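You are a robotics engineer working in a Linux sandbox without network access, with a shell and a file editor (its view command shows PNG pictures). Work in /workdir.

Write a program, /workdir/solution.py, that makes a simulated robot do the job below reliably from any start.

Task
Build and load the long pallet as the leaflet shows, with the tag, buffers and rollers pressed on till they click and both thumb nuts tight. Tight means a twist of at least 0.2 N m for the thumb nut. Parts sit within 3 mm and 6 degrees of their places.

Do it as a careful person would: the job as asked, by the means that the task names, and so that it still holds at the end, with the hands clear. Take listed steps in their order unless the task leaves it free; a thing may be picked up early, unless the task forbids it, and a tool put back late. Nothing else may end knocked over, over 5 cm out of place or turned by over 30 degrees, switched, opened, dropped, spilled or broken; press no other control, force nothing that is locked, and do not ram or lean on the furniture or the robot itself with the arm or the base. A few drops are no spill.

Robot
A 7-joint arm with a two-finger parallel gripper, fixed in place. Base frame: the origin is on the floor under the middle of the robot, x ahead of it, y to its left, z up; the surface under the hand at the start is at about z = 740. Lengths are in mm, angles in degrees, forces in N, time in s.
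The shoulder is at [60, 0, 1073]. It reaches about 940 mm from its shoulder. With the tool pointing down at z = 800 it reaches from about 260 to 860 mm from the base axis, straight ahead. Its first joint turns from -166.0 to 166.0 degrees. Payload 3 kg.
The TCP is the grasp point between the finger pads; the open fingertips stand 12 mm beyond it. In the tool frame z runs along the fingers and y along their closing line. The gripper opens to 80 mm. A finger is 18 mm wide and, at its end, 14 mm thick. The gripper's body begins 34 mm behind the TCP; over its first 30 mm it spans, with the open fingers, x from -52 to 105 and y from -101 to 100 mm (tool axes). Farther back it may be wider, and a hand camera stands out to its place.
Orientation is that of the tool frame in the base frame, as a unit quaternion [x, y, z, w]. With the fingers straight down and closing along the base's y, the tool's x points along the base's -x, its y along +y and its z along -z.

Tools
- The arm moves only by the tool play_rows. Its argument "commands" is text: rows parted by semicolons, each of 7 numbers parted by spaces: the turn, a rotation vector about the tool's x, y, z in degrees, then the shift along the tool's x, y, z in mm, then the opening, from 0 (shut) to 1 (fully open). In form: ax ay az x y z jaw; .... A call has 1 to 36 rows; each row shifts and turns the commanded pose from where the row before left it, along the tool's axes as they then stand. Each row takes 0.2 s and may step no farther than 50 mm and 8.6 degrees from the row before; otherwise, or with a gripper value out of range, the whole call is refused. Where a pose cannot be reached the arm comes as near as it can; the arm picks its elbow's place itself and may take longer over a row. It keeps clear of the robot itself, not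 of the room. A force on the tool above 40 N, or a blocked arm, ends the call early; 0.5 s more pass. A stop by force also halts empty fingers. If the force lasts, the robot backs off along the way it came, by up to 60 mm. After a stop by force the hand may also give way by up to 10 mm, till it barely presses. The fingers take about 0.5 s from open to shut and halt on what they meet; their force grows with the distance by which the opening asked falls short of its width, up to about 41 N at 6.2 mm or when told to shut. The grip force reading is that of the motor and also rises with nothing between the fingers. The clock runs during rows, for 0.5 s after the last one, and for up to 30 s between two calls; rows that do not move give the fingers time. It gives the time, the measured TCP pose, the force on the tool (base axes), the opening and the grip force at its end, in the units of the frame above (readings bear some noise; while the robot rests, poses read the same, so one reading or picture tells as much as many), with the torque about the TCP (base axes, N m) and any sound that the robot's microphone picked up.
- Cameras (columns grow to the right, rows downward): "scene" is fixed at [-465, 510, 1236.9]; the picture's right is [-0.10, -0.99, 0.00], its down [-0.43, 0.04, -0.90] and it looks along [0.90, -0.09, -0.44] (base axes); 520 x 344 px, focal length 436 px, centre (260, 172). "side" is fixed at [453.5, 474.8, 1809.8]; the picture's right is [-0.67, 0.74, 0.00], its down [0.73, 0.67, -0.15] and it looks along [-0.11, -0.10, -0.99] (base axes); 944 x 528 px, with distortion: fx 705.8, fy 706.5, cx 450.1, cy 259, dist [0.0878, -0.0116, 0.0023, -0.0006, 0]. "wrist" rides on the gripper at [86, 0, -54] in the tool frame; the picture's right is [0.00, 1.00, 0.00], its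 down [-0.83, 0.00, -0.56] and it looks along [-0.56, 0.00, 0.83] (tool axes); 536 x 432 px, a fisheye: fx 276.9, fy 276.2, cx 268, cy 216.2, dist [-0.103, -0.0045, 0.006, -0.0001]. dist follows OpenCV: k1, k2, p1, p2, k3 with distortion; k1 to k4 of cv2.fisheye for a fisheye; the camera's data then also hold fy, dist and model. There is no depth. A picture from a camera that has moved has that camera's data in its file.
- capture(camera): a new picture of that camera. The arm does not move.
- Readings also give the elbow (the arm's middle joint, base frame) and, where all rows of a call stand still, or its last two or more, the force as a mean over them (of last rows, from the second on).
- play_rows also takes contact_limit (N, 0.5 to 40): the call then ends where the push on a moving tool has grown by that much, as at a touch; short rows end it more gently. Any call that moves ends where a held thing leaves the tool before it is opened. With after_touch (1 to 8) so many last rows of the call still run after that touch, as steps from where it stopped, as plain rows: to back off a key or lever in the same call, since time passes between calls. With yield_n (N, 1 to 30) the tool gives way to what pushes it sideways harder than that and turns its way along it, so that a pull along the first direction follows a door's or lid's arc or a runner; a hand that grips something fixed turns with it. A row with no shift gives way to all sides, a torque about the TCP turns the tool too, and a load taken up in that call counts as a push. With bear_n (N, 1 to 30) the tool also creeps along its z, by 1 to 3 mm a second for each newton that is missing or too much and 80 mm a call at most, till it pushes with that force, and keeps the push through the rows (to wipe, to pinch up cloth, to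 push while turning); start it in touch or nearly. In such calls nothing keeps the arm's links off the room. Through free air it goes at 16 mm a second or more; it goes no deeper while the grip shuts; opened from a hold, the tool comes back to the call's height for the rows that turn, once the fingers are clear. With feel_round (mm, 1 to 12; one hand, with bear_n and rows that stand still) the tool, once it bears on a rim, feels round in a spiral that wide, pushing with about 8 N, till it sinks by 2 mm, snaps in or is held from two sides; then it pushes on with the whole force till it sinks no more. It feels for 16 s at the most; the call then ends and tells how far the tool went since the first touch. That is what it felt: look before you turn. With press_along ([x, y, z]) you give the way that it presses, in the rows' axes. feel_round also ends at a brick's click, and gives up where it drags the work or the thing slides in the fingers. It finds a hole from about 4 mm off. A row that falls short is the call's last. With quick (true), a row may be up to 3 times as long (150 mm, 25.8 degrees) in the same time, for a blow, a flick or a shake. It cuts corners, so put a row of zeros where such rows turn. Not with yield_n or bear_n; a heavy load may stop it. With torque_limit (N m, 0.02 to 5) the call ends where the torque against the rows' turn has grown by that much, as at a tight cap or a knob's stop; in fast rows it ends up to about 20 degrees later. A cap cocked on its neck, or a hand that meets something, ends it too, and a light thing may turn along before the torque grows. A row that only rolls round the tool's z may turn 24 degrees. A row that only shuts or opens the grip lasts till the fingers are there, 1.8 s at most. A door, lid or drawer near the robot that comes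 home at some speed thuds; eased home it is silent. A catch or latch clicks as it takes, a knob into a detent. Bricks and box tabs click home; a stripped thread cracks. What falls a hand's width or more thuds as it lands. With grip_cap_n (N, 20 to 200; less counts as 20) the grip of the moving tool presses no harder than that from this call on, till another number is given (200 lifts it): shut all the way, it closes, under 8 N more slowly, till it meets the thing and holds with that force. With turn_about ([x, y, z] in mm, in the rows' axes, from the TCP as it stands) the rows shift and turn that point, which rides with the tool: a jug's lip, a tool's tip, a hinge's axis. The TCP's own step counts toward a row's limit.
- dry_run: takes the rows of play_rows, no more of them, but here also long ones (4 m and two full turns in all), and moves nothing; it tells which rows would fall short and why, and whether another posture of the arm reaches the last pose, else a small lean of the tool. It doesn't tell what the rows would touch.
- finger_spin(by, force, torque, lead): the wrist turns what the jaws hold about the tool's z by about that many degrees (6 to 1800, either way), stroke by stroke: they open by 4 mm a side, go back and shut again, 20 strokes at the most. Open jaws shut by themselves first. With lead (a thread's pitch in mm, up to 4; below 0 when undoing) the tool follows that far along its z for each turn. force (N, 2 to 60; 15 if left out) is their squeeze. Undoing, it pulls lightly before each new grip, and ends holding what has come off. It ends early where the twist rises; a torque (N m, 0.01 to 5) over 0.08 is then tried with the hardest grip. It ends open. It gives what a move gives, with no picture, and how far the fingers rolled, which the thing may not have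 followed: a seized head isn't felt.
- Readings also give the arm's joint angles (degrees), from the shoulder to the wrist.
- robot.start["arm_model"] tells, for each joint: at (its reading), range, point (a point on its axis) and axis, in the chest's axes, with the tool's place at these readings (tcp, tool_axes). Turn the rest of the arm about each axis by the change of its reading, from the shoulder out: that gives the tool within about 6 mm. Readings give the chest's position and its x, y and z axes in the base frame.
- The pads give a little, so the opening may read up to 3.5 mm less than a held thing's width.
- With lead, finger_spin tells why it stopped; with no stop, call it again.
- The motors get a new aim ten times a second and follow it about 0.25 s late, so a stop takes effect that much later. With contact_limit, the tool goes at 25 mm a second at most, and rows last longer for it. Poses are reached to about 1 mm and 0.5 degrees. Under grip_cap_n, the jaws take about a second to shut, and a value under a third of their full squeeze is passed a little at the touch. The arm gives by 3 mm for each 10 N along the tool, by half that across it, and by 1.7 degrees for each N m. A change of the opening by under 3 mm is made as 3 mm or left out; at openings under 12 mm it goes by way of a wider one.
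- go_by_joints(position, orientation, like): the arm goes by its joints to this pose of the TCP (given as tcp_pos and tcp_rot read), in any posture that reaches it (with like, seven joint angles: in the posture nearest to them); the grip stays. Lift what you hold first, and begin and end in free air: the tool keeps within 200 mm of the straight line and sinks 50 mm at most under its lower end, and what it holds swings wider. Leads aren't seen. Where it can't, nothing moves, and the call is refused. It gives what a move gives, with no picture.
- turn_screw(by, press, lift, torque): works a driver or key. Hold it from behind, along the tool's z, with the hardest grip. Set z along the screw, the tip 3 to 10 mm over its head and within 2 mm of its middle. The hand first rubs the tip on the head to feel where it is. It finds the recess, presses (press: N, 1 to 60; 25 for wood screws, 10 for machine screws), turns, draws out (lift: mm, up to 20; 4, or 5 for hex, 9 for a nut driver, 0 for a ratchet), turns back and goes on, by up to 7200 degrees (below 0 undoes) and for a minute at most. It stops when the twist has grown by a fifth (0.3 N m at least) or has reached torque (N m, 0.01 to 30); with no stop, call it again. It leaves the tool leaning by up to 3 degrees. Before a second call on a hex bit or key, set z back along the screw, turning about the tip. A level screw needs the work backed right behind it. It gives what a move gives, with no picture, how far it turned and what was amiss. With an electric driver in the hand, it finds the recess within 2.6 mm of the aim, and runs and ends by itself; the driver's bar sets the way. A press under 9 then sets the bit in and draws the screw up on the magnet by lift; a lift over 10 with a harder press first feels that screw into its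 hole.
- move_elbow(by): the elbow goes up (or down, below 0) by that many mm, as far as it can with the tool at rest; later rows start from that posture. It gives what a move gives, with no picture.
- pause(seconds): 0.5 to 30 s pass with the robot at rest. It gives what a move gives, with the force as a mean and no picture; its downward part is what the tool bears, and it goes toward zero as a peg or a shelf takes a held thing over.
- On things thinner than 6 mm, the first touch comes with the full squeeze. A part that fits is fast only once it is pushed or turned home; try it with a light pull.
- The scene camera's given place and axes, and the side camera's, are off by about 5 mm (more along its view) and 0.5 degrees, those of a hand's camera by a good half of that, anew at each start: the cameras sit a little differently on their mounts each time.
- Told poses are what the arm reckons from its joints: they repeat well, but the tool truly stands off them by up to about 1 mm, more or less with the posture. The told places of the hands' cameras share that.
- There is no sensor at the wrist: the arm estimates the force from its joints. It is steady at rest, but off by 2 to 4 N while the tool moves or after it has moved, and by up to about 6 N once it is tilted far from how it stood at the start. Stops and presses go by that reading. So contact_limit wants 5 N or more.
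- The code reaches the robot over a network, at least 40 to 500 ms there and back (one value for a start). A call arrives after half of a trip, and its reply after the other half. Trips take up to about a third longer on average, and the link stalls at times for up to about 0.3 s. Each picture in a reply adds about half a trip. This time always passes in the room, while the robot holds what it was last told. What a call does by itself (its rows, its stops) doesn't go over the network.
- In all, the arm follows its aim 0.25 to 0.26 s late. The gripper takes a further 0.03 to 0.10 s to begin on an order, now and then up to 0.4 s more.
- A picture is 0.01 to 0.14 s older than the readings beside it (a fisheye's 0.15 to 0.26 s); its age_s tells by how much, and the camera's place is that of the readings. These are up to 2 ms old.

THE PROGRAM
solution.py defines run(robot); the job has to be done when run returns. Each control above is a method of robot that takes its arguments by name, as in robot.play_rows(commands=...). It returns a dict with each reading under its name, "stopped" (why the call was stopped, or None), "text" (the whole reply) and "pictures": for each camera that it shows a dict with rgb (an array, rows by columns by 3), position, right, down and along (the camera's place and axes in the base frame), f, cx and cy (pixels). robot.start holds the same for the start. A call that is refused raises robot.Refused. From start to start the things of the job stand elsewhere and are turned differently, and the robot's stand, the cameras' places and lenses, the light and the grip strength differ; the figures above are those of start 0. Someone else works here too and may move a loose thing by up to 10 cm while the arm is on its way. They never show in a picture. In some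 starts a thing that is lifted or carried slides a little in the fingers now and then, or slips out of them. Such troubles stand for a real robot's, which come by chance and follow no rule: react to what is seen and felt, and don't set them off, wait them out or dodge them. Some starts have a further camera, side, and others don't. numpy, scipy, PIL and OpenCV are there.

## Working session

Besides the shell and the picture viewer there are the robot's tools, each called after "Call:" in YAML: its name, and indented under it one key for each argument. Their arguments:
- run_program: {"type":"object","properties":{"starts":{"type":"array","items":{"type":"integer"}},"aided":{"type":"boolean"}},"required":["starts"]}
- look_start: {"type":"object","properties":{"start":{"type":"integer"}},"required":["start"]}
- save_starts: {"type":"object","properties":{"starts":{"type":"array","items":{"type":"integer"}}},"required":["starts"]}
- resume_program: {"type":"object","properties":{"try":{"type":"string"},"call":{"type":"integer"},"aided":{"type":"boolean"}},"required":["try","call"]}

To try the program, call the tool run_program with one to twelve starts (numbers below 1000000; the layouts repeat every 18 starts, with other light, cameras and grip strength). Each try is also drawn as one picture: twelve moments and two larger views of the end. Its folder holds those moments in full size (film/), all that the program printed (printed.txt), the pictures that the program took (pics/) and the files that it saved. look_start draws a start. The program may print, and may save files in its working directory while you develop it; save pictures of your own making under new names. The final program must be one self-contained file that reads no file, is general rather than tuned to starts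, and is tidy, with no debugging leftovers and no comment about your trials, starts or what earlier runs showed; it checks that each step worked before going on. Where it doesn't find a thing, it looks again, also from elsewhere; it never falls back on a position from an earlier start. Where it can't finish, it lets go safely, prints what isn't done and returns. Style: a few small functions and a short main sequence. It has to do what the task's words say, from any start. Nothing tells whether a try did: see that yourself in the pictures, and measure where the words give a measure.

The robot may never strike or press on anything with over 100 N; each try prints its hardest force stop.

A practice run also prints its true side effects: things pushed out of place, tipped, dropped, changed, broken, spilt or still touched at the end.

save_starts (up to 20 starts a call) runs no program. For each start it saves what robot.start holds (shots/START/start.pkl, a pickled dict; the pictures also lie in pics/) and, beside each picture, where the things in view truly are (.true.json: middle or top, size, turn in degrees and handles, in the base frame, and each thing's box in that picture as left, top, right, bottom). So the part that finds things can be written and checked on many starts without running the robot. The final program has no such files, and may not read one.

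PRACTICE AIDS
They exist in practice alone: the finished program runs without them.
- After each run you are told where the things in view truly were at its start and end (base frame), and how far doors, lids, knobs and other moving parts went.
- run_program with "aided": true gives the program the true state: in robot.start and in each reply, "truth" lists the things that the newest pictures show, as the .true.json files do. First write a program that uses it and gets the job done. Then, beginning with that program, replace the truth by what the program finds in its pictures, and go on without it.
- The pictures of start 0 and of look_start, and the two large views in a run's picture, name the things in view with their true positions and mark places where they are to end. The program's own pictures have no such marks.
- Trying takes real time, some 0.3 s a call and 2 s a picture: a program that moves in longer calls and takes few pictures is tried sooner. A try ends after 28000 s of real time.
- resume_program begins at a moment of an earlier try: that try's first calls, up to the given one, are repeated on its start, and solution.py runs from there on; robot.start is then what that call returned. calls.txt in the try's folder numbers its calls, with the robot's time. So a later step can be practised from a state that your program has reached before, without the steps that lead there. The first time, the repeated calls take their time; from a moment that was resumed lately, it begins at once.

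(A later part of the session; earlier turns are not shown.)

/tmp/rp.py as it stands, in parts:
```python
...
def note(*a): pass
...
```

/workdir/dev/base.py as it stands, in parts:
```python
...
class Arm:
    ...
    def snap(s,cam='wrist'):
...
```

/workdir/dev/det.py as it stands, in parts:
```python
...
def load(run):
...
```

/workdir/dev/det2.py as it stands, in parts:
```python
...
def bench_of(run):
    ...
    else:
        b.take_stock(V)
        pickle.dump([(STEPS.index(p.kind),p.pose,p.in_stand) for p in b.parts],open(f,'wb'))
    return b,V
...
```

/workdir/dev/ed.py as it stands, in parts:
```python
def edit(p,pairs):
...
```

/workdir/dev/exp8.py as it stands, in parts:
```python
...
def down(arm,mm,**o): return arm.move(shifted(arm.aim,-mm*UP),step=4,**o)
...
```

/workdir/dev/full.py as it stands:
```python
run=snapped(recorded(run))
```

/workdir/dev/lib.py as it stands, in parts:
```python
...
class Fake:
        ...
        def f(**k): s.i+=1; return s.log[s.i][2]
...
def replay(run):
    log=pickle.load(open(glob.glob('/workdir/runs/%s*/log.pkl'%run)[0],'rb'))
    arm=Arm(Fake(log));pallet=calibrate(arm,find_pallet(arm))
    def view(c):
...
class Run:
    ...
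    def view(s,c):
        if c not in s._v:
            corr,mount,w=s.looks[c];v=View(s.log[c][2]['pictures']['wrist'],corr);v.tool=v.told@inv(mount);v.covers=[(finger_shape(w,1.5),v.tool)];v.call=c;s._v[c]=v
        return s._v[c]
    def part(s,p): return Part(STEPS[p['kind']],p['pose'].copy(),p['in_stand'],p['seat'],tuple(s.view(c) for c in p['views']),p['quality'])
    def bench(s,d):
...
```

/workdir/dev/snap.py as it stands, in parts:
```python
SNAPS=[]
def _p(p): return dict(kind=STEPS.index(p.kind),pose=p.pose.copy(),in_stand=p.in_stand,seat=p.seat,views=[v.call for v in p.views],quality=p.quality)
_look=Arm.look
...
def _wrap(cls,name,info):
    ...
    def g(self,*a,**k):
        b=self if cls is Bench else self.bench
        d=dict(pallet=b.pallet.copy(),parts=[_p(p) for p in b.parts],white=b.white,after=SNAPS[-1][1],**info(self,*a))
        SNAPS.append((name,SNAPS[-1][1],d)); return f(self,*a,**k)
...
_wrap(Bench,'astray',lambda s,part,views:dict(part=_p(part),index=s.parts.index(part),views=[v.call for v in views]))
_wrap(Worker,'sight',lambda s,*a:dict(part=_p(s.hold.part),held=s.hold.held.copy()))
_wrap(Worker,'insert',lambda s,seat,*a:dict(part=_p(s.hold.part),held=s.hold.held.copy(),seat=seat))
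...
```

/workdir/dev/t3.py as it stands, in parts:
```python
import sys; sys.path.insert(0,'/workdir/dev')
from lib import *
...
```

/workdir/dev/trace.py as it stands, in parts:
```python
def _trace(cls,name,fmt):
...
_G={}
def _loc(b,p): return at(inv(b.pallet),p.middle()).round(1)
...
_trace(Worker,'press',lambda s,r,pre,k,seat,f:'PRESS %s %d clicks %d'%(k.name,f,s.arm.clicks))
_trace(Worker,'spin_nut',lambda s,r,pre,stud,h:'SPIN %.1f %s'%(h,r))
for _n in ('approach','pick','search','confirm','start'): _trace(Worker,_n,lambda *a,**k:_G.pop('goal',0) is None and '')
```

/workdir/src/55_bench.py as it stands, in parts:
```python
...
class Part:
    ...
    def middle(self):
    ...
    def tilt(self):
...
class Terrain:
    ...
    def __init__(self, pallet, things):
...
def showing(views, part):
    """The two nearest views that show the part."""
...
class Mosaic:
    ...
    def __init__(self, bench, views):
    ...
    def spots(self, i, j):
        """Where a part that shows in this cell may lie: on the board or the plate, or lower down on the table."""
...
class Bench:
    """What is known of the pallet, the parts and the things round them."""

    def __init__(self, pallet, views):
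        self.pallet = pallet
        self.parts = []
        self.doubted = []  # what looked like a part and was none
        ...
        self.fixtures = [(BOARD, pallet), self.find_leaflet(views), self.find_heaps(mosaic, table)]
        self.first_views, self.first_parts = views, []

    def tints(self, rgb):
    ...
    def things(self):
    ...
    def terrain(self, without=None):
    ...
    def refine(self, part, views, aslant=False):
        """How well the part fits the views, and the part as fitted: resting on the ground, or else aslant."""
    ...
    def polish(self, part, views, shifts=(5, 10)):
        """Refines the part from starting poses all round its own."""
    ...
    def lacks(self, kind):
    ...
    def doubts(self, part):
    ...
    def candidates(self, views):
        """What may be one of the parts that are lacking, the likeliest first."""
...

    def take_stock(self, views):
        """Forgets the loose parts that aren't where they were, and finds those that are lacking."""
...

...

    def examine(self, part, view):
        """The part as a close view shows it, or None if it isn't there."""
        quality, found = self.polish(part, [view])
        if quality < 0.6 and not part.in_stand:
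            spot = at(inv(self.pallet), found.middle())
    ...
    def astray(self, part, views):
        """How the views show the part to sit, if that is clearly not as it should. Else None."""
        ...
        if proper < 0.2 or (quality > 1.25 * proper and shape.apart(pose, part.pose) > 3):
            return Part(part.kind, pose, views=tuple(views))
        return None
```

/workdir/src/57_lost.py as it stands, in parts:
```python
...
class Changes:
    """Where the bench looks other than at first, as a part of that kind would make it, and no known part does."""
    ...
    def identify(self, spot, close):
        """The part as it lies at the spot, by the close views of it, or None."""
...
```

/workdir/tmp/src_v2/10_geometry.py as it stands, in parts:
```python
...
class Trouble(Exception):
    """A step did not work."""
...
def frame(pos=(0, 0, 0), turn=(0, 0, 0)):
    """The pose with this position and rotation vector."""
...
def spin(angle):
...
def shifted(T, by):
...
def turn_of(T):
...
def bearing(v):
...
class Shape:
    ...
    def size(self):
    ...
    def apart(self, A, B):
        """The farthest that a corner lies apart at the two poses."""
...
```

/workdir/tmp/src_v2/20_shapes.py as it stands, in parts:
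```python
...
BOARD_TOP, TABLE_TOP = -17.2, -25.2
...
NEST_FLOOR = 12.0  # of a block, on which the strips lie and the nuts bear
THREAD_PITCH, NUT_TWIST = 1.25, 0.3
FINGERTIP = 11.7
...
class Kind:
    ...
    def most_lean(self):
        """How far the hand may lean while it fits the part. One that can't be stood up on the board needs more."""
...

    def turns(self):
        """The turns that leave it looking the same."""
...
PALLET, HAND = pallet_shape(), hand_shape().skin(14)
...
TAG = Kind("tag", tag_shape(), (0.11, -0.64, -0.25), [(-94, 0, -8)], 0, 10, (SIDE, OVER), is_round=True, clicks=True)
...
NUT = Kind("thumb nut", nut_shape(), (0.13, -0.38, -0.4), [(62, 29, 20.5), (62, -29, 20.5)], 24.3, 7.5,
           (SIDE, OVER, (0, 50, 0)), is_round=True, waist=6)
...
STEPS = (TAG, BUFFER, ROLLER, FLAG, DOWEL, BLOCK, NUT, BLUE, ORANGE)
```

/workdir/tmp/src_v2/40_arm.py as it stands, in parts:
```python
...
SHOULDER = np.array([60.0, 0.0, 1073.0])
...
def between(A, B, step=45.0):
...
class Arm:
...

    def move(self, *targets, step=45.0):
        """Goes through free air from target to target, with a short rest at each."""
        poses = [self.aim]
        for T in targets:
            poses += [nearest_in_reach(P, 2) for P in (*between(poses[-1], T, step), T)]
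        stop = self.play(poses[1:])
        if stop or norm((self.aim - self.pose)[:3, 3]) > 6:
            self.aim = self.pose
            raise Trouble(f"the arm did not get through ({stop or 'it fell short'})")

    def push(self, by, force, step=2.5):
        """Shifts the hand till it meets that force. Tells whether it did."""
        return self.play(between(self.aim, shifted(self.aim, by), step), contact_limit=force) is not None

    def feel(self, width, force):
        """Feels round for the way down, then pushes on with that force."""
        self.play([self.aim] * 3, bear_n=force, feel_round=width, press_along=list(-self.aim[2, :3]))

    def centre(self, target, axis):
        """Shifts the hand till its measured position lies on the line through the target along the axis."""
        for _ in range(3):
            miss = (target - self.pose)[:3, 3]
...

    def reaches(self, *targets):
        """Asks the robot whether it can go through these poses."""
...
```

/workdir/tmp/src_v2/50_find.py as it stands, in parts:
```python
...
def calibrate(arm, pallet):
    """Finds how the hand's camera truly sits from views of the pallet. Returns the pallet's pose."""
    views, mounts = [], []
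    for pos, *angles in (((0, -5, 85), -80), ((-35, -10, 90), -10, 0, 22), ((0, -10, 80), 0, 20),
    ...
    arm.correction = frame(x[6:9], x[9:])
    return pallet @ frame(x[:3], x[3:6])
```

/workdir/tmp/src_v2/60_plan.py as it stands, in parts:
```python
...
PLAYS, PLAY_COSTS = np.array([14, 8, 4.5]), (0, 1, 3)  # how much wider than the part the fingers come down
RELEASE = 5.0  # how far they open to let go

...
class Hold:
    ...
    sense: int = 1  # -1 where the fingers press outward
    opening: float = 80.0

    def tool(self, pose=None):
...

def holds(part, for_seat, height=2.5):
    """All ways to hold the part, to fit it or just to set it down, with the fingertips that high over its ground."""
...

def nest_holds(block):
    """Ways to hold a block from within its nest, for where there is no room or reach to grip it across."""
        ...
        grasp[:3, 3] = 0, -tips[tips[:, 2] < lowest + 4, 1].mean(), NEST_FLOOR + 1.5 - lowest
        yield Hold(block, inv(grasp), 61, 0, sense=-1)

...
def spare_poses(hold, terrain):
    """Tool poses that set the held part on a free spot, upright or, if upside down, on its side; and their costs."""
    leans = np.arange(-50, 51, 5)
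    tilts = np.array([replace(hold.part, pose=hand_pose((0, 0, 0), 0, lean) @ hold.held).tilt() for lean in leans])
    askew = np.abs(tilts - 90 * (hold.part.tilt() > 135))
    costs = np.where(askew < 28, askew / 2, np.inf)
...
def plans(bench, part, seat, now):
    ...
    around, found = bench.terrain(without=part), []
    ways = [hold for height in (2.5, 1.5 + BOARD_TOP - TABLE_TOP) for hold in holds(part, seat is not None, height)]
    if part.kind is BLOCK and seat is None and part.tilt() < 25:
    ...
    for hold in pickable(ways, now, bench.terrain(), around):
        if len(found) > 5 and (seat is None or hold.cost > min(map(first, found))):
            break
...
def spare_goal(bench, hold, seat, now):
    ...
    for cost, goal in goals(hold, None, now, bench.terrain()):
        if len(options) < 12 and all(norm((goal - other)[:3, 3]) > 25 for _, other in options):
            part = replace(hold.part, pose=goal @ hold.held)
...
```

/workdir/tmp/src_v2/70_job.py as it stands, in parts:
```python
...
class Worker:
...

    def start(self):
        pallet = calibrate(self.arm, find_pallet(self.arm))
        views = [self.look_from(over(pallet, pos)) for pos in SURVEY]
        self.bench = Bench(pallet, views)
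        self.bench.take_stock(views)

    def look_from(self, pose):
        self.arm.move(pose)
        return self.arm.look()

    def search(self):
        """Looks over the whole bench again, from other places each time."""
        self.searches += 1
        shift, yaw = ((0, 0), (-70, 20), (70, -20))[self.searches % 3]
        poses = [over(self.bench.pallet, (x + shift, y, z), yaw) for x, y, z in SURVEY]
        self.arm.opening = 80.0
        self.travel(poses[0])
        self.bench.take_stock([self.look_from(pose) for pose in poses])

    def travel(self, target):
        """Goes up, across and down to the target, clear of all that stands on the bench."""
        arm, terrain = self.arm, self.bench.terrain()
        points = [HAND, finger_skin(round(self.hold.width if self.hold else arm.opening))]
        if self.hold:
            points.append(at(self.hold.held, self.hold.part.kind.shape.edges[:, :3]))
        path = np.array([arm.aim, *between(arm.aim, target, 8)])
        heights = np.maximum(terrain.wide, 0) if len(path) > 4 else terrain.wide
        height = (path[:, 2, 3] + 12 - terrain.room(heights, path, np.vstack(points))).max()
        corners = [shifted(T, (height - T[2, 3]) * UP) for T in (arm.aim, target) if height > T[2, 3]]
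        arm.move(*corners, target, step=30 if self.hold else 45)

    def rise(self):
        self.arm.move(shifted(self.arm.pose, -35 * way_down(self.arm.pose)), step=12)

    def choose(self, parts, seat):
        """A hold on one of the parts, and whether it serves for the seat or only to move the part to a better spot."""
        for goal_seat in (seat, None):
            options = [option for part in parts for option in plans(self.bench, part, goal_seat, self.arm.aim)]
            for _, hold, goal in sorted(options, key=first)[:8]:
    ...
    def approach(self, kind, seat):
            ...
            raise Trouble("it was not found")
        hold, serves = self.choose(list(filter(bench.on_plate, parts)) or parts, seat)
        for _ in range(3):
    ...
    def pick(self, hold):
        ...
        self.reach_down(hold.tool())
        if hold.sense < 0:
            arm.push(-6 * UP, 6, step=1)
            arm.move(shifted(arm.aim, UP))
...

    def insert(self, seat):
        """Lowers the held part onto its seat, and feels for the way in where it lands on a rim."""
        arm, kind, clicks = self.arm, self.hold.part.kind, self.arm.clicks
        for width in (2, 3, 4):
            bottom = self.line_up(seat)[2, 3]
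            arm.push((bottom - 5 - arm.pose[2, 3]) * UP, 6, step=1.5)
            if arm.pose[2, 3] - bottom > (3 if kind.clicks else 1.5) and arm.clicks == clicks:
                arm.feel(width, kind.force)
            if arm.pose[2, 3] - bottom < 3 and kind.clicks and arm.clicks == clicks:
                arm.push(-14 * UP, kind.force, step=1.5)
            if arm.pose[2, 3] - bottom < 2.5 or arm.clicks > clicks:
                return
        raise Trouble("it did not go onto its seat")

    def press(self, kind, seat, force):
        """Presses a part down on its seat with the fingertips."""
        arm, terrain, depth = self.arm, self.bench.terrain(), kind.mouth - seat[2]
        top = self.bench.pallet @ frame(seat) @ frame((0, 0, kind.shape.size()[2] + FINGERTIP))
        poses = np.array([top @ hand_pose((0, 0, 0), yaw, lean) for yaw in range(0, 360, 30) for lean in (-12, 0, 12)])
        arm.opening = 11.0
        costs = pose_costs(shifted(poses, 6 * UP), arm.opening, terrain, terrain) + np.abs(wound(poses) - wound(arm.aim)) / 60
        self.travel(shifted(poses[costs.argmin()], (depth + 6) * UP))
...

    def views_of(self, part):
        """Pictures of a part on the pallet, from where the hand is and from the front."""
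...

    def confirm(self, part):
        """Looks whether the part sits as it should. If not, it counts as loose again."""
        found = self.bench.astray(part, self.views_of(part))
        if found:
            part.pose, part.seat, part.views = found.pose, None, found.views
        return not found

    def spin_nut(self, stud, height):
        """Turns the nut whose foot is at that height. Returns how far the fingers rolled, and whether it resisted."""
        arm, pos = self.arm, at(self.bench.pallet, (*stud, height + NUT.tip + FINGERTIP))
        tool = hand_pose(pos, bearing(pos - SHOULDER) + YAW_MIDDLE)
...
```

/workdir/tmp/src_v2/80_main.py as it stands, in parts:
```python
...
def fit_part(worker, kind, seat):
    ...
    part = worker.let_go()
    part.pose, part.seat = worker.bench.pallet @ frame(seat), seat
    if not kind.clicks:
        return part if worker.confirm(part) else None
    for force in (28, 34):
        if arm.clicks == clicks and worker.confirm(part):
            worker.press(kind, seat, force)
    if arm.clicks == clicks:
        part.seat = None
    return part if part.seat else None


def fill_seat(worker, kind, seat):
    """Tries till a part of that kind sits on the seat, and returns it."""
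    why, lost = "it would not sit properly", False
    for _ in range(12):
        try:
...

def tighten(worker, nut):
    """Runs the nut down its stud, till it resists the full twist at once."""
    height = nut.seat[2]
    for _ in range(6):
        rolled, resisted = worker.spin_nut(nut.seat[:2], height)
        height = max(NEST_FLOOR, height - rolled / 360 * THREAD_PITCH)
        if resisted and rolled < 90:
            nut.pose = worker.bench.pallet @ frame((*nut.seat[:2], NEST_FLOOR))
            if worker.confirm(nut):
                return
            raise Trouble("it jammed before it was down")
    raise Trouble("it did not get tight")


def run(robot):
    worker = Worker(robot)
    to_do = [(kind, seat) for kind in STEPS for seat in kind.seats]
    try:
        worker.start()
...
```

View /workdir/tmp/a.png

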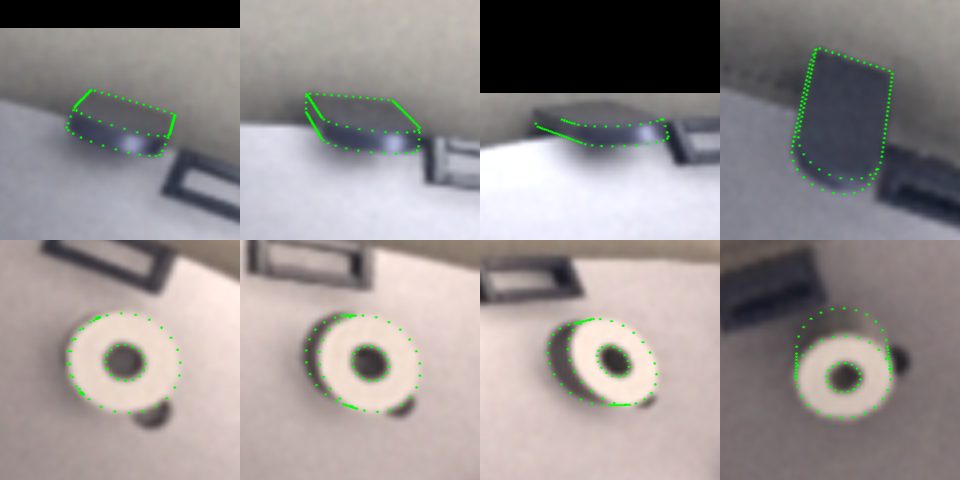

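```bash
cd /workdir && cat > dev/exp12.py <<'EOF'
import numpy as np
def run(robot):
    def nut():
        t=robot.capture(camera='wrist').get('truth')
        t=t['things'] if isinstance(t,dict) else t
        return [x['yaw'] for x in t if 'nut' in x['name'] and x['centre'][2]>775]
    def P(rows,**k): return robot.play_rows(commands=';'.join(rows),**k)
    o=robot.start['gripper_width']/80
    P(['0 0 -20 0 0 0 %.3f'%o]*5+['0 0 0 0 0 0 %.3f'%o]*2)
    P(['0 0 0 0 0 0 0']*3);s=''
    for lim,step in ((.15,4),(.2,4),(.25,4),(.3,4),(.35,4),(.45,4),(.25,2),(.3,8)):
        P(['0 0 -20 0 0 0 0']*4+['0 0 0 0 0 0 0']*2);a=nut()
        r=P(['0 0 %d 0 0 0 0'%step]*min(36,120//step) if step>2 else ['0 0 2.6 0 0 0 0']*36,torque_limit=lim)
        b=nut();P(['0 0 0 0 0 0 .45']*2);P(['0 0 %.1f 0 0 0 .45'%((-20-r['joint angles'][6])/3)]*3);P(['0 0 0 0 0 0 0']*3)
        r2=P(['0 0 %d 0 0 0 0'%step]*10,torque_limit=lim)
        print(lim,step,a,(r['stopped'] or '-')[:18],b,'again',(r2['stopped'] or '-')[:18],nut())
    print(r['stopped'])
EOF
cp dev/exp12.py solution.py
```

```text
(no output)
```

Call:
resume_program:
  try: "015_start51"
  call: 312
  aided: true

```text
start 51: the program ran to its end; ended at 780 s after 74 calls; force stops 0; side effects: twin nut is still touched; picture: runs/017_start51/film.png
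truly, at the start (base frame, mm): dowel pin middle [607.0, 331.0, 765.0], turned -45.0 degrees; nest block middle [385.0, 725.0, 756.0], turned -43.0 degrees; terminal strip middle [272.0, 549.0, 756.0], turned -66.0 degrees; dowel pin middle [646.0, 292.0, 765.0], turned -45.0 degrees; nest block middle [334.0, 674.0, 756.0], turned -47.0 degrees; terminal strip middle [177.0, 623.0, 756.0], turned 118.0 degrees; sensor flag middle [643.0, 198.0, 768.0], turned -45.0 degrees; corner roller middle [693.0, 417.0, 755.0], turned -45.0 degrees; corner roller middle [561.0, 312.0, 755.0], turned 114.0 degrees; corner roller middle [624.0, 360.0, 755.0], turned 69.0 degrees; corner roller middle [677.0, 313.0, 755.0], turned -85.0 degrees; end buffer middle [519.0, 339.0, 757.0], turned 137.0 degrees; thumb nut middle [774.0, 301.0, 756.0], turned -48.0 degrees; end buffer middle [617.0, 271.0, 757.0], turned -121.0 degrees; thumb nut middle [593.0, 149.0, 748.0], turned 170.0 degrees; data tag middle [692.0, 246.0, 758.0], turned -45.0 degrees
truly, at the end (base frame, mm): dowel pin middle [452.0, 526.0, 773.0], turned -23.0 degrees; nest block middle [496.0, 482.0, 774.0], turned -45.0 degrees; terminal strip middle [272.0, 550.0, 756.0], turned -66.0 degrees; dowel pin middle [493.0, 567.0, 773.0], turned -19.0 degrees; nest block middle [537.0, 523.0, 774.0], turned -45.0 degrees; terminal strip middle [178.0, 623.0, 756.0], turned 118.0 degrees; sensor flag middle [445.0, 488.0, 785.0], turned -45.0 degrees; corner roller middle [400.0, 547.0, 775.0], turned -12.0 degrees; corner roller middle [471.0, 618.0, 775.0], turned 136.0 degrees; corner roller middle [561.0, 386.0, 775.0], turned 78.0 degrees; corner roller middle [632.0, 457.0, 775.0], turned -58.0 degrees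; end buffer middle [602.0, 416.0, 775.0], turned 135.0 degrees; thumb nut middle [580.0, 479.0, 785.0], turned -45.0 degrees; end buffer middle [430.0, 588.0, 775.0], turned -45.0 degrees; thumb nut middle [593.0, 149.0, 748.0], turned 170.0 degrees; data tag middle [450.0, 569.0, 767.0], turned 8.0 degrees
0.15 4 [15.0] stopped in row 16: [-41.0] again stopped in row 4:  [-40.0]
0.2 4 [40.0] stopped in row 22: [-42.0] again stopped in row 3:  [-42.0]
0.25 4 [39.0] stopped in row 21: [-39.0] again stopped in row 4:  [-43.0]
0.3 4 [36.0] stopped in row 19: [-37.0] again stopped in row 5:  [-45.0]
0.35 4 [34.0] - [-46.0] again stopped in row 3:  [-46.0]
0.45 4 [31.0] stopped in row 21: [-44.0] again - [-45.0]
0.25 2 [33.0] stopped in row 29: [-38.0] again stopped in row 6:  [-43.0]
0.3 8 [34.0] stopped in row 11: [-45.0] again - [-45.0]
stopped in row 11: the torque grew by the amount asked; the commanded pose is now the measured one
```

```bash
cd /workdir && python3 - <<'EOF'
import pickle,glob
for d in sorted(glob.glob('runs/015*')):
    log=pickle.load(open(d+'/log.pkl','rb'));print(d[-2:],max(r.get('grip_force',0) for n,k,r in log if 20<r.get('gripper_width',0)<27),end='; ')
EOF
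python3 - <<'EOF'
import sys; sys.path.insert(0,'/workdir/dev')
from ed import edit
edit('src/40_arm.py',[(('    def move(self','    def push(self'),'''    def move(self, *targets, step=45.0):
        """Goes through free air from target to target, with a short rest at each, and makes sure that it arrives."""
        for stages in (targets, targets[-1:]):
            poses = [self.aim]
            for T in stages:
                poses += [nearest_in_reach(P, 2) for P in (*between(poses[-1], T, step), T)]
            stop = self.play(poses[1:])
            if not stop and self.miss() > 2.5:
                stop = self.play([self.aim] * 3)
            if not stop and self.miss() <= 2.5:
                return
            self.aim = self.pose
            if stop:
                break
        raise Trouble(f"the arm did not get through ({stop or 'it fell short'})")

    def miss(self):
        """How far the hand is from its aim, with a degree counting as a millimetre."""
        return max(norm((self.aim - self.pose)[:3, 3]), norm(turn_of(inv(self.aim) @ self.pose)))

'''),('''    def reaches(self''','''    def roll(self, by, step, **options):
        """Turns the hand about the fingers' direction. Returns as `play` does."""
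        return self.play([self.aim @ spin(a) for a in np.linspace(0, by, int(abs(by) / step) + 2)[1:]], **options)

    def screw(self, by):
        """Turns the nut between the fingers, stroke by stroke. Returns how far they rolled and whether it resisted."""
        reply = self.robot.finger_spin(by=by, force=20, torque=NUT_TWIST, lead=THREAD_PITCH * np.sign(by))
        stop = self.read(reply)
        self.aim, self.opening = self.pose, self.width
        self.roll(-YAW_MIDDLE - reply["joint angles"][6], 20)
        return abs(reply["fingers rolled"]), stop is not None

    def reaches(self''')])
edit('src/50_find.py',[("Returns the pallet's pose.\"\"\"\n    views, mounts","Returns the pallet's pose and the views.\"\"\"\n    views, mounts"),
('''    return pallet @ frame(x[:3], x[3:6])''','''    for view in views:
        view.eye = view.told @ arm.correction
    return pallet @ frame(x[:3], x[3:6]), views''')])
edit('src/55_bench.py',[(('    def take_stock','    def examine'),'''    def review(self, views):
        """Forgets the loose parts that aren't where they were."""
        for part in [p for p in self.parts if p.seat is None and showing(views, p)]:
            self.parts.remove(part)
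            quality, found = self.refine(part, showing(views, part))
            if quality > 0.7 * part.quality and not part.fallen:
                self.parts.append(found)

    def take_stock(self, views):
        """Finds the parts that are lacking by their colours and outlines."""
        for part in self.candidates(views):
            if self.lacks(part.kind) and not any(map(part.overlaps, self.parts)):
                quality, part = self.polish(part, part.views)
                self.parts.append(replace(part, quality=quality))

'''),('''        quality, found = self.polish(part, [view])
''','''        if part.fallen:
            pose, quality = fit([view], part.kind.shape, part.pose, (2, 2, 0.3, 1, 1, 3), covers=self.things())
            return replace(part, pose=pose) if quality > 0.5 * part.quality else None
        quality, found = self.polish(part, [view])
'''),('''return Part(part.kind, pose, views=tuple(views))''','''return Part(part.kind, pose, quality=quality, fallen=True)'''),
('''        self.first_views, self.first_parts = views, []
''','''        self.take_stock(views)
        self.first_views, self.first_parts = views + close, [replace(part) for part in self.parts]
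'''),('''    def __init__(self, pallet, views):
        self.pallet = pallet
''','''    def __init__(self, pallet, views, close=[]):
        self.pallet = pallet
''')])
edit('src/60_plan.py',[('''    opening: float = 80.0
''','''    grazes: bool = False  # the fingertips come so low that they have to feel for the ground
    opening: float = 80.0
'''),(('def holds(part','def nest_holds'),'''def holds(part, for_seat):
    """All ways to hold the part, to fit it or just to set it down."""
    kind, level = part.kind, levelled(part)
    for azimuth in range(0, 360, 15 if kind.is_round else 90):
        pose, corners = level @ spin(azimuth), at(spin(-azimuth), kind.shape.corners())
        (length, width, _), up = np.ptp(corners, axis=0).round(), pose[2, :3] * (1, 0, 1)
        if width > 50 or norm(up) < 0.92:
            continue
        up, upright = up / norm(up), bearing(up[[2, 0]])
        span = 8 * int((length / 72 if for_seat else length / 16 - 1.5) * (length > 50))
        for pitch, offset in product(np.arange(-60, 61, 5) + 5 * round(upright / 5), range(-span, span + 1, 8)):
            if for_seat and abs(pitch) > kind.most_lean():
                continue
            floor, last = (UP, kind.tip if for_seat else 2.5), None
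            if abs(upright) > 135:
                floor = (np.sign(np.sin(np.radians(pitch))) * np.eye(3)[0], 2.5 - length / 2)
            for height in TIP_HEIGHTS[int(np.ptp(corners @ up) > 12):]:
                grasp, bite = grasp_for(kind, pitch, offset, [(up, (corners @ up).min() + height), floor])
                if bite >= 5 and not np.array_equal(grasp, last):
                    cost = max(10 - bite, 0) / 2 + abs(offset) / 12 + max(18 - length, 0) / 4 * (not kind.is_round)
                    yield Hold(part, inv(pose @ grasp) @ part.pose, width, cost, grazes=height < 2)
                last = grasp


'''),('0, sense=-1)','0, sense=-1, grazes=True)'),
('''RELEASE = 5.0''','''TIP_HEIGHTS = (1, 2.5, 6, 9.5, 14, 19.5)  # of the fingertips over the lowest point of a part
RELEASE = 5.0'''),
('''[hold for height in (2.5, 1.5 + BOARD_TOP - TABLE_TOP) for hold in holds(part, seat is not None, height)]''','list(holds(part, seat is not None))'),
('''    """Tool poses that set the held part on a free spot, upright or, if upside down, on its side; and their costs."""''','''    """Tool poses that set the held part on a free spot, and their costs.

    It is to stand upright there, or else to lie: if it is upside down now, or can't stand by itself.
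    """'''),
('''90 * (hold.part.tilt() > 135))''','''90 * (hold.part.tilt() > (45 if hold.part.kind.stand else 135)))'''),
('''        if len(options) < 12 and all(norm((goal - other)[:3, 3]) > 25 for _, other in options):''','''        if len(options) < 16 and all(hold.part.kind.shape.apart(goal, other) > 25 for _, other in options):''')])
edit('src/70_job.py',[(('    def start(self','    def travel'),'''    def start(self):
        pallet, close = calibrate(self.arm, find_pallet(self.arm))
        views = []
        for pos in SURVEY:
            self.arm.move(over(pallet, pos))
            views.append(self.arm.look())
        self.bench = Bench(pallet, views, close)

    def look_from(self, pose):
        """A picture from that pose, or from as much higher as the hand needs room."""
        terrain, self.arm.opening = self.bench.terrain(), 80.0
        room = terrain.room(terrain.wide, [pose], np.vstack([HAND, finger_skin(80)]))[0]
        self.travel(nearest_in_reach(shifted(pose, max(8 - room, 0) * UP), 5))
        return self.arm.look()

    def look_round(self, point):
        """Close pictures of a point from three sides."""
        yaw = bearing(point - SHOULDER) + YAW_MIDDLE
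        return [self.look_from(nearest_in_reach(hand_pose(point + at(spin(a), (15, 0, 55)), a)))
                for a in yaw + np.array([110, 0, -110])]

    def search(self):
        """Looks for what has changed since the start and, if parts are still lacking then, looks from other places."""
        bench = self.bench
        views = [self.look_from(view.tool) for view in bench.first_views]
        bench.review(views[:len(SURVEY)])
        for kind in filter(bench.lacks, STEPS):
            changes = Changes(bench, views, kind)
            for spot in changes.spots():
                part = bench.lacks(kind) and changes.identify(spot, self.look_round(at(bench.pallet, spot)))
                if part and bench.doubts(part) < 2 and not any(map(part.overlaps, bench.parts)):
                    bench.parts.append(part)
        if any(map(bench.lacks, STEPS)):
            self.searches += 1
            shift, yaw = ((0, 0), (-70, 20), (70, -20))[self.searches % 3]
            bench.take_stock([self.look_from(over(bench.pallet, (x + shift, y, z), yaw)) for x, y, z in SURVEY])

'''),('list(filter(bench.on_plate, parts)) or parts','[p for p in parts if p.fallen] or parts'),
('''        if hold.sense < 0:
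''','''        if hold.grazes:
'''),
('''            arm.push((bottom - 5 - arm.pose[2, 3]) * UP, 6, step=1.5)
            if arm.pose[2, 3] - bottom > (3 if kind.clicks else 1.5) and arm.clicks == clicks:
                arm.feel(width, kind.force)
''','''            for force in (6, 7, None):
                if arm.pose[2, 3] - bottom < (3 if kind.clicks else 1.5) or arm.clicks > clicks:
                    break
                if force:
                    arm.push((bottom - 5 - arm.pose[2, 3]) * UP, force, step=1.5)
                else:
                    arm.feel(width, kind.force)
'''),
(('    def views_of','    def spin_nut'),'''    def confirm(self, part):
        """Looks from two sides whether the part sits as it should. If not, it counts as loose again."""
        bench = self.bench
        front = over(bench.pallet, at(inv(bench.pallet), part.middle()) * (1, 1, 0) + (0, -10, 70))
        found = bench.astray(part, [self.arm.look(), self.look_from(front)])
        if found:
            bench.parts[bench.parts.index(part)] = found
        return not found

'''),
(('    def spin_nut',None),'''    def reach_nut(self, stud, height):
        """Puts the open fingers round the head of the nut whose foot is at that height."""
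        pos = at(self.bench.pallet, (*stud, height + NUT.tip + FINGERTIP))
        tool = hand_pose(pos, bearing(pos - SHOULDER) + YAW_MIDDLE)
        self.arm.opening = NUT.shape.size()[0] + 10
        self.travel(shifted(tool, 20 * UP))
        self.reach_down(tool)

    def wring(self):
        """Turns the nut on with the hardest grip. Tells whether it bore the full twist."""
        arm = self.arm
        arm.grip(0)
        bore = abs(arm.width - NUT.shape.size()[0]) < 4 and "torque" in (arm.roll(96, 4, torque_limit=NUT_PROOF) or "")
        if bore:
            arm.roll(20, 5)
        arm.grip(NUT.shape.size()[0] + 10)
        return bore
''')])
edit('src/20_shapes.py',[('THREAD_PITCH, NUT_TWIST = 1.25, 0.3','THREAD_PITCH = 1.25\nNUT_TWIST, NUT_PROOF = 0.3, 0.25  # N m: with which a nut is run down, and which it then has to bear')])
edit('src/80_main.py',[(('    for force in (28, 34):','def fill_seat'),'''    for force in (28, 34):
        if arm.clicks == clicks:
            if not worker.confirm(part):
                return None
            worker.press(kind, seat, force)
    if arm.clicks == clicks:
        part.seat, part.fallen = None, True
    return part if part.seat else None


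'''),(('def tighten','def run'),'''def tighten(worker, nut):
    """Runs the nut down its stud, and proves that it is tight."""
    stud, height = nut.seat[:2], nut.seat[2]
    for _ in range(8):
        worker.reach_nut(stud, max(height, NEST_FLOOR + 2))
        rolled, resisted = worker.arm.screw(1440)
        height -= rolled / 360 * THREAD_PITCH
        tight = (resisted or height < NEST_FLOOR) and worker.wring()
        worker.rise()
        if tight:
            nut.pose = worker.bench.pallet @ frame((*stud, NEST_FLOOR))
            if worker.confirm(nut):
                return
            raise Trouble("it jammed before it was down")
    raise Trouble("it did not get tight")


''')])
EOF
grep -n "on_plate\|views_of" src/*.py
```

```text
36 23.7; 37 23.7; 38 41.3; 40 28.5; 41 38.9; 42 43.7; 43 27.6; 45 44.6; 47 26.5; 49 33.9; 50 42.7; 51 31.8; src/55_bench.py:39:    on_plate = (np.abs(points[..., :2]) < np.divide(PLATE_SIZE, 2) + grow).all(-1)
src/55_bench.py:40:    return np.where(on_plate, 0.0, np.where(on_board, BOARD_TOP, TABLE_TOP))
```

```bash
cd /workdir && python3 - <<'EOF'
import sys; sys.path.insert(0,'/workdir/dev')
from ed import edit
edit('src/20_shapes.py',[('0.3, 0.25  #','0.3, 0.22  #')])
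edit('src/70_job.py',[(('    def confirm(self','    def reach_nut'),'''    def inspect(self, part):
        """Looks at a part on the pallet from two sides. Returns as `Bench.astray` does."""
        front = at(inv(self.bench.pallet), part.middle()) * (1, 1, 0) + (0, -10, 70)
        return self.bench.astray(part, [self.arm.look(), self.look_from(over(self.bench.pallet, front))])

'''),
(('    def insert(self','    def press'),'''    def insert(self, seat):
        """Lowers the held part onto its seat, and feels for the way in where it lands on a rim."""
        arm, kind, clicks = self.arm, self.hold.part.kind, self.arm.clicks

        def short(by):
            return arm.pose[2, 3] - bottom > by and arm.clicks == clicks

        for width in (2, 3, 4):
            bottom = self.line_up(seat)[2, 3]
            for force in (6, 7):
                if short(kind.allowance()):
                    arm.push((bottom - 5 - arm.pose[2, 3]) * UP, force, step=1.5)
            if short(kind.allowance()):
                arm.feel(width, kind.force)
            if kind.clicks and arm.clicks == clicks and not short(3):
                arm.push(-14 * UP, kind.force, step=1.5)
            if not short(2.5):
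                return
        raise Trouble("it did not go onto its seat")

''')])
edit('src/20_shapes.py',[('''    def turns(self):''','''    def allowance(self):
        """How far above its seat it may stop under a light push, and yet be on its way in."""
        return 3 if self.clicks else 1.5

    def turns(self):''')])
edit('src/80_main.py',[(('    part.pose, part.seat = worker','def fill_seat'),'''    part.pose, part.seat = worker.bench.pallet @ frame(seat), seat
    for force in (28, 34, None):
        if arm.clicks > clicks:
            return part
        astray = worker.inspect(part)
        if not astray and not kind.clicks:
            return part
        if astray or not force:
            break
        worker.press(kind, seat, force)
    part.pose, part.seat, part.fallen = (astray or part).pose, None, True
    return None


'''),('''        if tight:
            nut.pose = worker.bench.pallet @ frame((*stud, NEST_FLOOR))
            if worker.confirm(nut):
                return
            raise Trouble("it jammed before it was down")
''','''        nut.pose = worker.bench.pallet @ frame((*stud, NEST_FLOOR if tight else max(height, NEST_FLOOR)))
        if tight and not worker.inspect(nut):
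            return
''')])
edit('dev/trace.py',[(("_trace(Worker,'spin_nut'",None),'''_trace(Arm,'screw',lambda s,r,pre,by:'SPIN %s'%(r,))
_trace(Worker,'wring',lambda s,r,pre:'WRING %s'%r)
_trace(Changes,'spots',lambda s,r,pre:'spots %s %s'%(s.kind.name,np.round(r).tolist()))
_trace(Changes,'identify',lambda s,r,pre,spot,close:'IDENT None' if r is None else 'IDENT %s at %s tilt %d q %.2f'%(r.kind.name,_loc(s.bench,r),r.tilt(),r.quality))
for _n in ('approach','pick','search','inspect','start','let_go','reach_nut'): _trace(Worker,_n,lambda *a,**k:_G.pop('goal',0) is None and '')
''')])
edit('dev/snap.py',[('quality=p.quality)','quality=p.quality,fallen=p.fallen)'),
("b=self if cls is Bench else self.bench","b=self if cls is Bench else self.bench\n        if not hasattr(b,'white'): return f(self,*a,**k)"),
("_wrap(Worker,'sight'","""_wrap(Bench,'review',lambda s,views:dict(views=[v.call for v in views]))
_ci=lambda s:dict(kind=STEPS.index(s.kind),views=[v.call for v in s.views],first=[v.call for v in s.bench.first_views],first_parts=[_p(p) for p in s.bench.first_parts])
_wrap(Changes,'spots',_ci)
_wrap(Changes,'identify',lambda s,spot,close:dict(spot=spot,close=[v.call for v in close],**_ci(s)))
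_wrap(Worker,'choose',lambda s,parts,seat:dict(idx=[s.bench.parts.index(p) for p in parts],seat=seat,now=s.arm.aim.copy(),fixtures=[f[1] for f in s.bench.fixtures[3:]]))
_wrap(Worker,'sight'""")])
edit('dev/lib.py',[("p['quality'])","p['quality'],p.get('fallen',False))"),("corr,mount,w=s.looks[c];","corr,mount,w=s.looks[c];corr=s.looks[max(s.looks)][0];"),
("pallet=calibrate(arm,find_pallet(arm))","pallet=calibrate(arm,find_pallet(arm))[0]")])
edit('dev/det2.py',[("        b.take_stock(V)\n","")])
EOF
cat > dev/drop.py <<'EOF'

_DROPPED=set();_RNG={}
_line_up=Worker.line_up
def _dline_up(self,seat):
    kind=self.hold.part.kind;key=(kind.name,seat)
    rng=_RNG.setdefault('r',np.random.default_rng(int(abs(self.bench.pallet[:3,3].sum())*1e4)))
    if key not in _DROPPED:
        _DROPPED.add(key)
        if rng.random()<{'tag':.7,'flag':.7,'roller':.35}.get(kind.name,.5): self.arm.dropping=kind.name
    return _line_up(self,seat)
Worker.line_up=_dline_up
_play=Arm.play
def _dplay(self,poses,**o):
    name=getattr(self,'dropping',None)
    if name and not o and len(poses)>3:
        self.dropping=None;rng=_RNG['r'];poses=poses[:36];n=len(poses)
        k=int(n-1-rng.integers(1,4) if rng.random()<.6 else rng.integers(n//4,n-1))
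        rows=self.rows(poses[:k+3]).split('; ');self.opening=min(80,self.width+12)
        rows=rows[:k]+[r.rsplit(' ',1)[0]+' %.3f'%(self.opening/80) for r in rows[k:]]
        self.read(self.robot.play_rows(commands='; '.join(rows)));self.aim=self.pose
        note('DROP',name,k,'of',n);raise Trouble('dropped')
    return _play(self,poses,**o)
Arm.play=_dplay
_fill=fill_seat
_fit=fit_part
class _GiveUp(Exception): pass
def fit_part(worker,kind,seat):
    _RNG['n']+=1
    if _RNG['n']>7: raise _GiveUp
    return _fit(worker,kind,seat)
def fill_seat(worker,kind,seat):
    _RNG['n']=0
    try: r=_fill(worker,kind,seat);note('DONE',kind.name,_RNG['n']);return r
    except (Trouble,_GiveUp) as e:
        note('GAVE UP',kind.name);print('gave up',kind.name);kind.seats=[s for s in kind.seats if s!=seat]
        worker.leave();return Part(TAG,None)
EOF
./build.sh dev/snap.py dev/trace.py dev/drop.py dev/full.py && python3 -m pyflakes solution.py 2>&1 | head; (python3 dev/plan1.py 3 7 > tmp/p1.txt &  python3 dev/plan1.py 7 11 > tmp/p2.txt; wait); cat tmp/p1.txt tmp/p2.txt
```

```text
python3.13: No module named pyflakes
start22: [1.8s] | nest  MOVE 9.9 l29/30 p-14 x-12 by 249,-186 w117 tilt 0>0 [4.2s] | thumb MOVE 18.7 l24/49 p14 by -24,102 w-123 tilt 89>15 14s
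start23: [1.4s] | nest  MOVE 1.2 l5/4 p-14 by -4,-19 w-70 tilt 0>0 [1.7s] | nest  MOVE 4.4 l25/24 p-14 x-11 by 9,-72 w109 tilt 0>0 | blue  3.2 l15/0 p14 11s
start24: [1.7s] | nest  MOVE 3.2 l20/19 p-14 x-11 by 0,-57 w101 tilt 0>0 8s
start27: | rolle 4.1 l15/14 p14 [2.1s] | nest  MOVE 7.4 l30/29 p-14 x-12 by 9,-94 w110 tilt 0>0 | thumb 3.5 l9/9 p14 8s
start28: [1.8s] | nest  MOVE 8.4 l30/29 p-14 x-12 by 9,-110 w71 tilt 0>0 9s
start31: [1.7s] | nest  MOVE 3.4 l19/19 p-14 x-11 by -5,-69 w109 tilt 0>0 [3.2s] | thumb MOVE 18.9 l24/50 p14 by -2,113 w-115 tilt 89>14 11s
start32: | nest  6.1 l14/15 p14 [1.8s] | nest  MOVE 12.1 l39/39 p-14 x-13 by 8,-124 w105 tilt 0>0 | thumb 7.9 l20/19 p14 8s
start0: [2.2s] | nest  MOVE 1.3 l0/0 p-14 by 9,-34 w-73 tilt 0>0 9s
```

```bash
cd /workdir && sed -i 's/if len(found) > 5 and (seat is None/if len(found) > (5 if seat else 15) and (seat is None/' src/60_plan.py && cat > dev/lint.py <<'EOF'
import ast,builtins,re,sys,glob
src=''.join(open(f).read() for f in sorted(glob.glob('/workdir/src/*.py')));t=ast.parse(src)
stored={n.id for n in ast.walk(t) if isinstance(n,ast.Name) and isinstance(n.ctx,ast.Store)}|{n.arg for n in ast.walk(t) if isinstance(n,ast.arg)}|{n.name for n in ast.walk(t) if isinstance(n,(ast.FunctionDef,ast.ClassDef,ast.ExceptHandler))}|{(a.asname or a.name) for n in ast.walk(t) if isinstance(n,(ast.Import,ast.ImportFrom)) for a in n.names}
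loaded={n.id for n in ast.walk(t) if isinstance(n,ast.Name) and isinstance(n.ctx,ast.Load)};attrs={n.attr for n in ast.walk(t) if isinstance(n,ast.Attribute) and isinstance(n.ctx,ast.Load)}
print('undefined',loaded-stored-set(dir(builtins)));print('unused',{s for s in stored-loaded-attrs if s and not s.startswith('_')})
own=stored|{n.attr for n in ast.walk(t) if isinstance(n,ast.Attribute) and isinstance(n.ctx,ast.Store)}
print('attrs?',{n.attr for n in ast.walk(t) if isinstance(n,ast.Attribute) and n.attr not in own and re.search(r'(self|arm|bench|worker|part|hold|kind|changes|terrain|nut)$',ast.unparse(n.value))})
print('long',[i+1 for i,l in enumerate(src.split('\n')) if len(l)>120])
EOF
python3 dev/lint.py; ./build.sh dev/snap.py dev/trace.py dev/drop.py dev/full.py; python3 -c "import solution"
```

```text
undefined set()
unused {'filling', 'run'}
attrs? set()
long [703, 757, 961, 1048, 1050, 1067, 1206, 1418, 1469]
```

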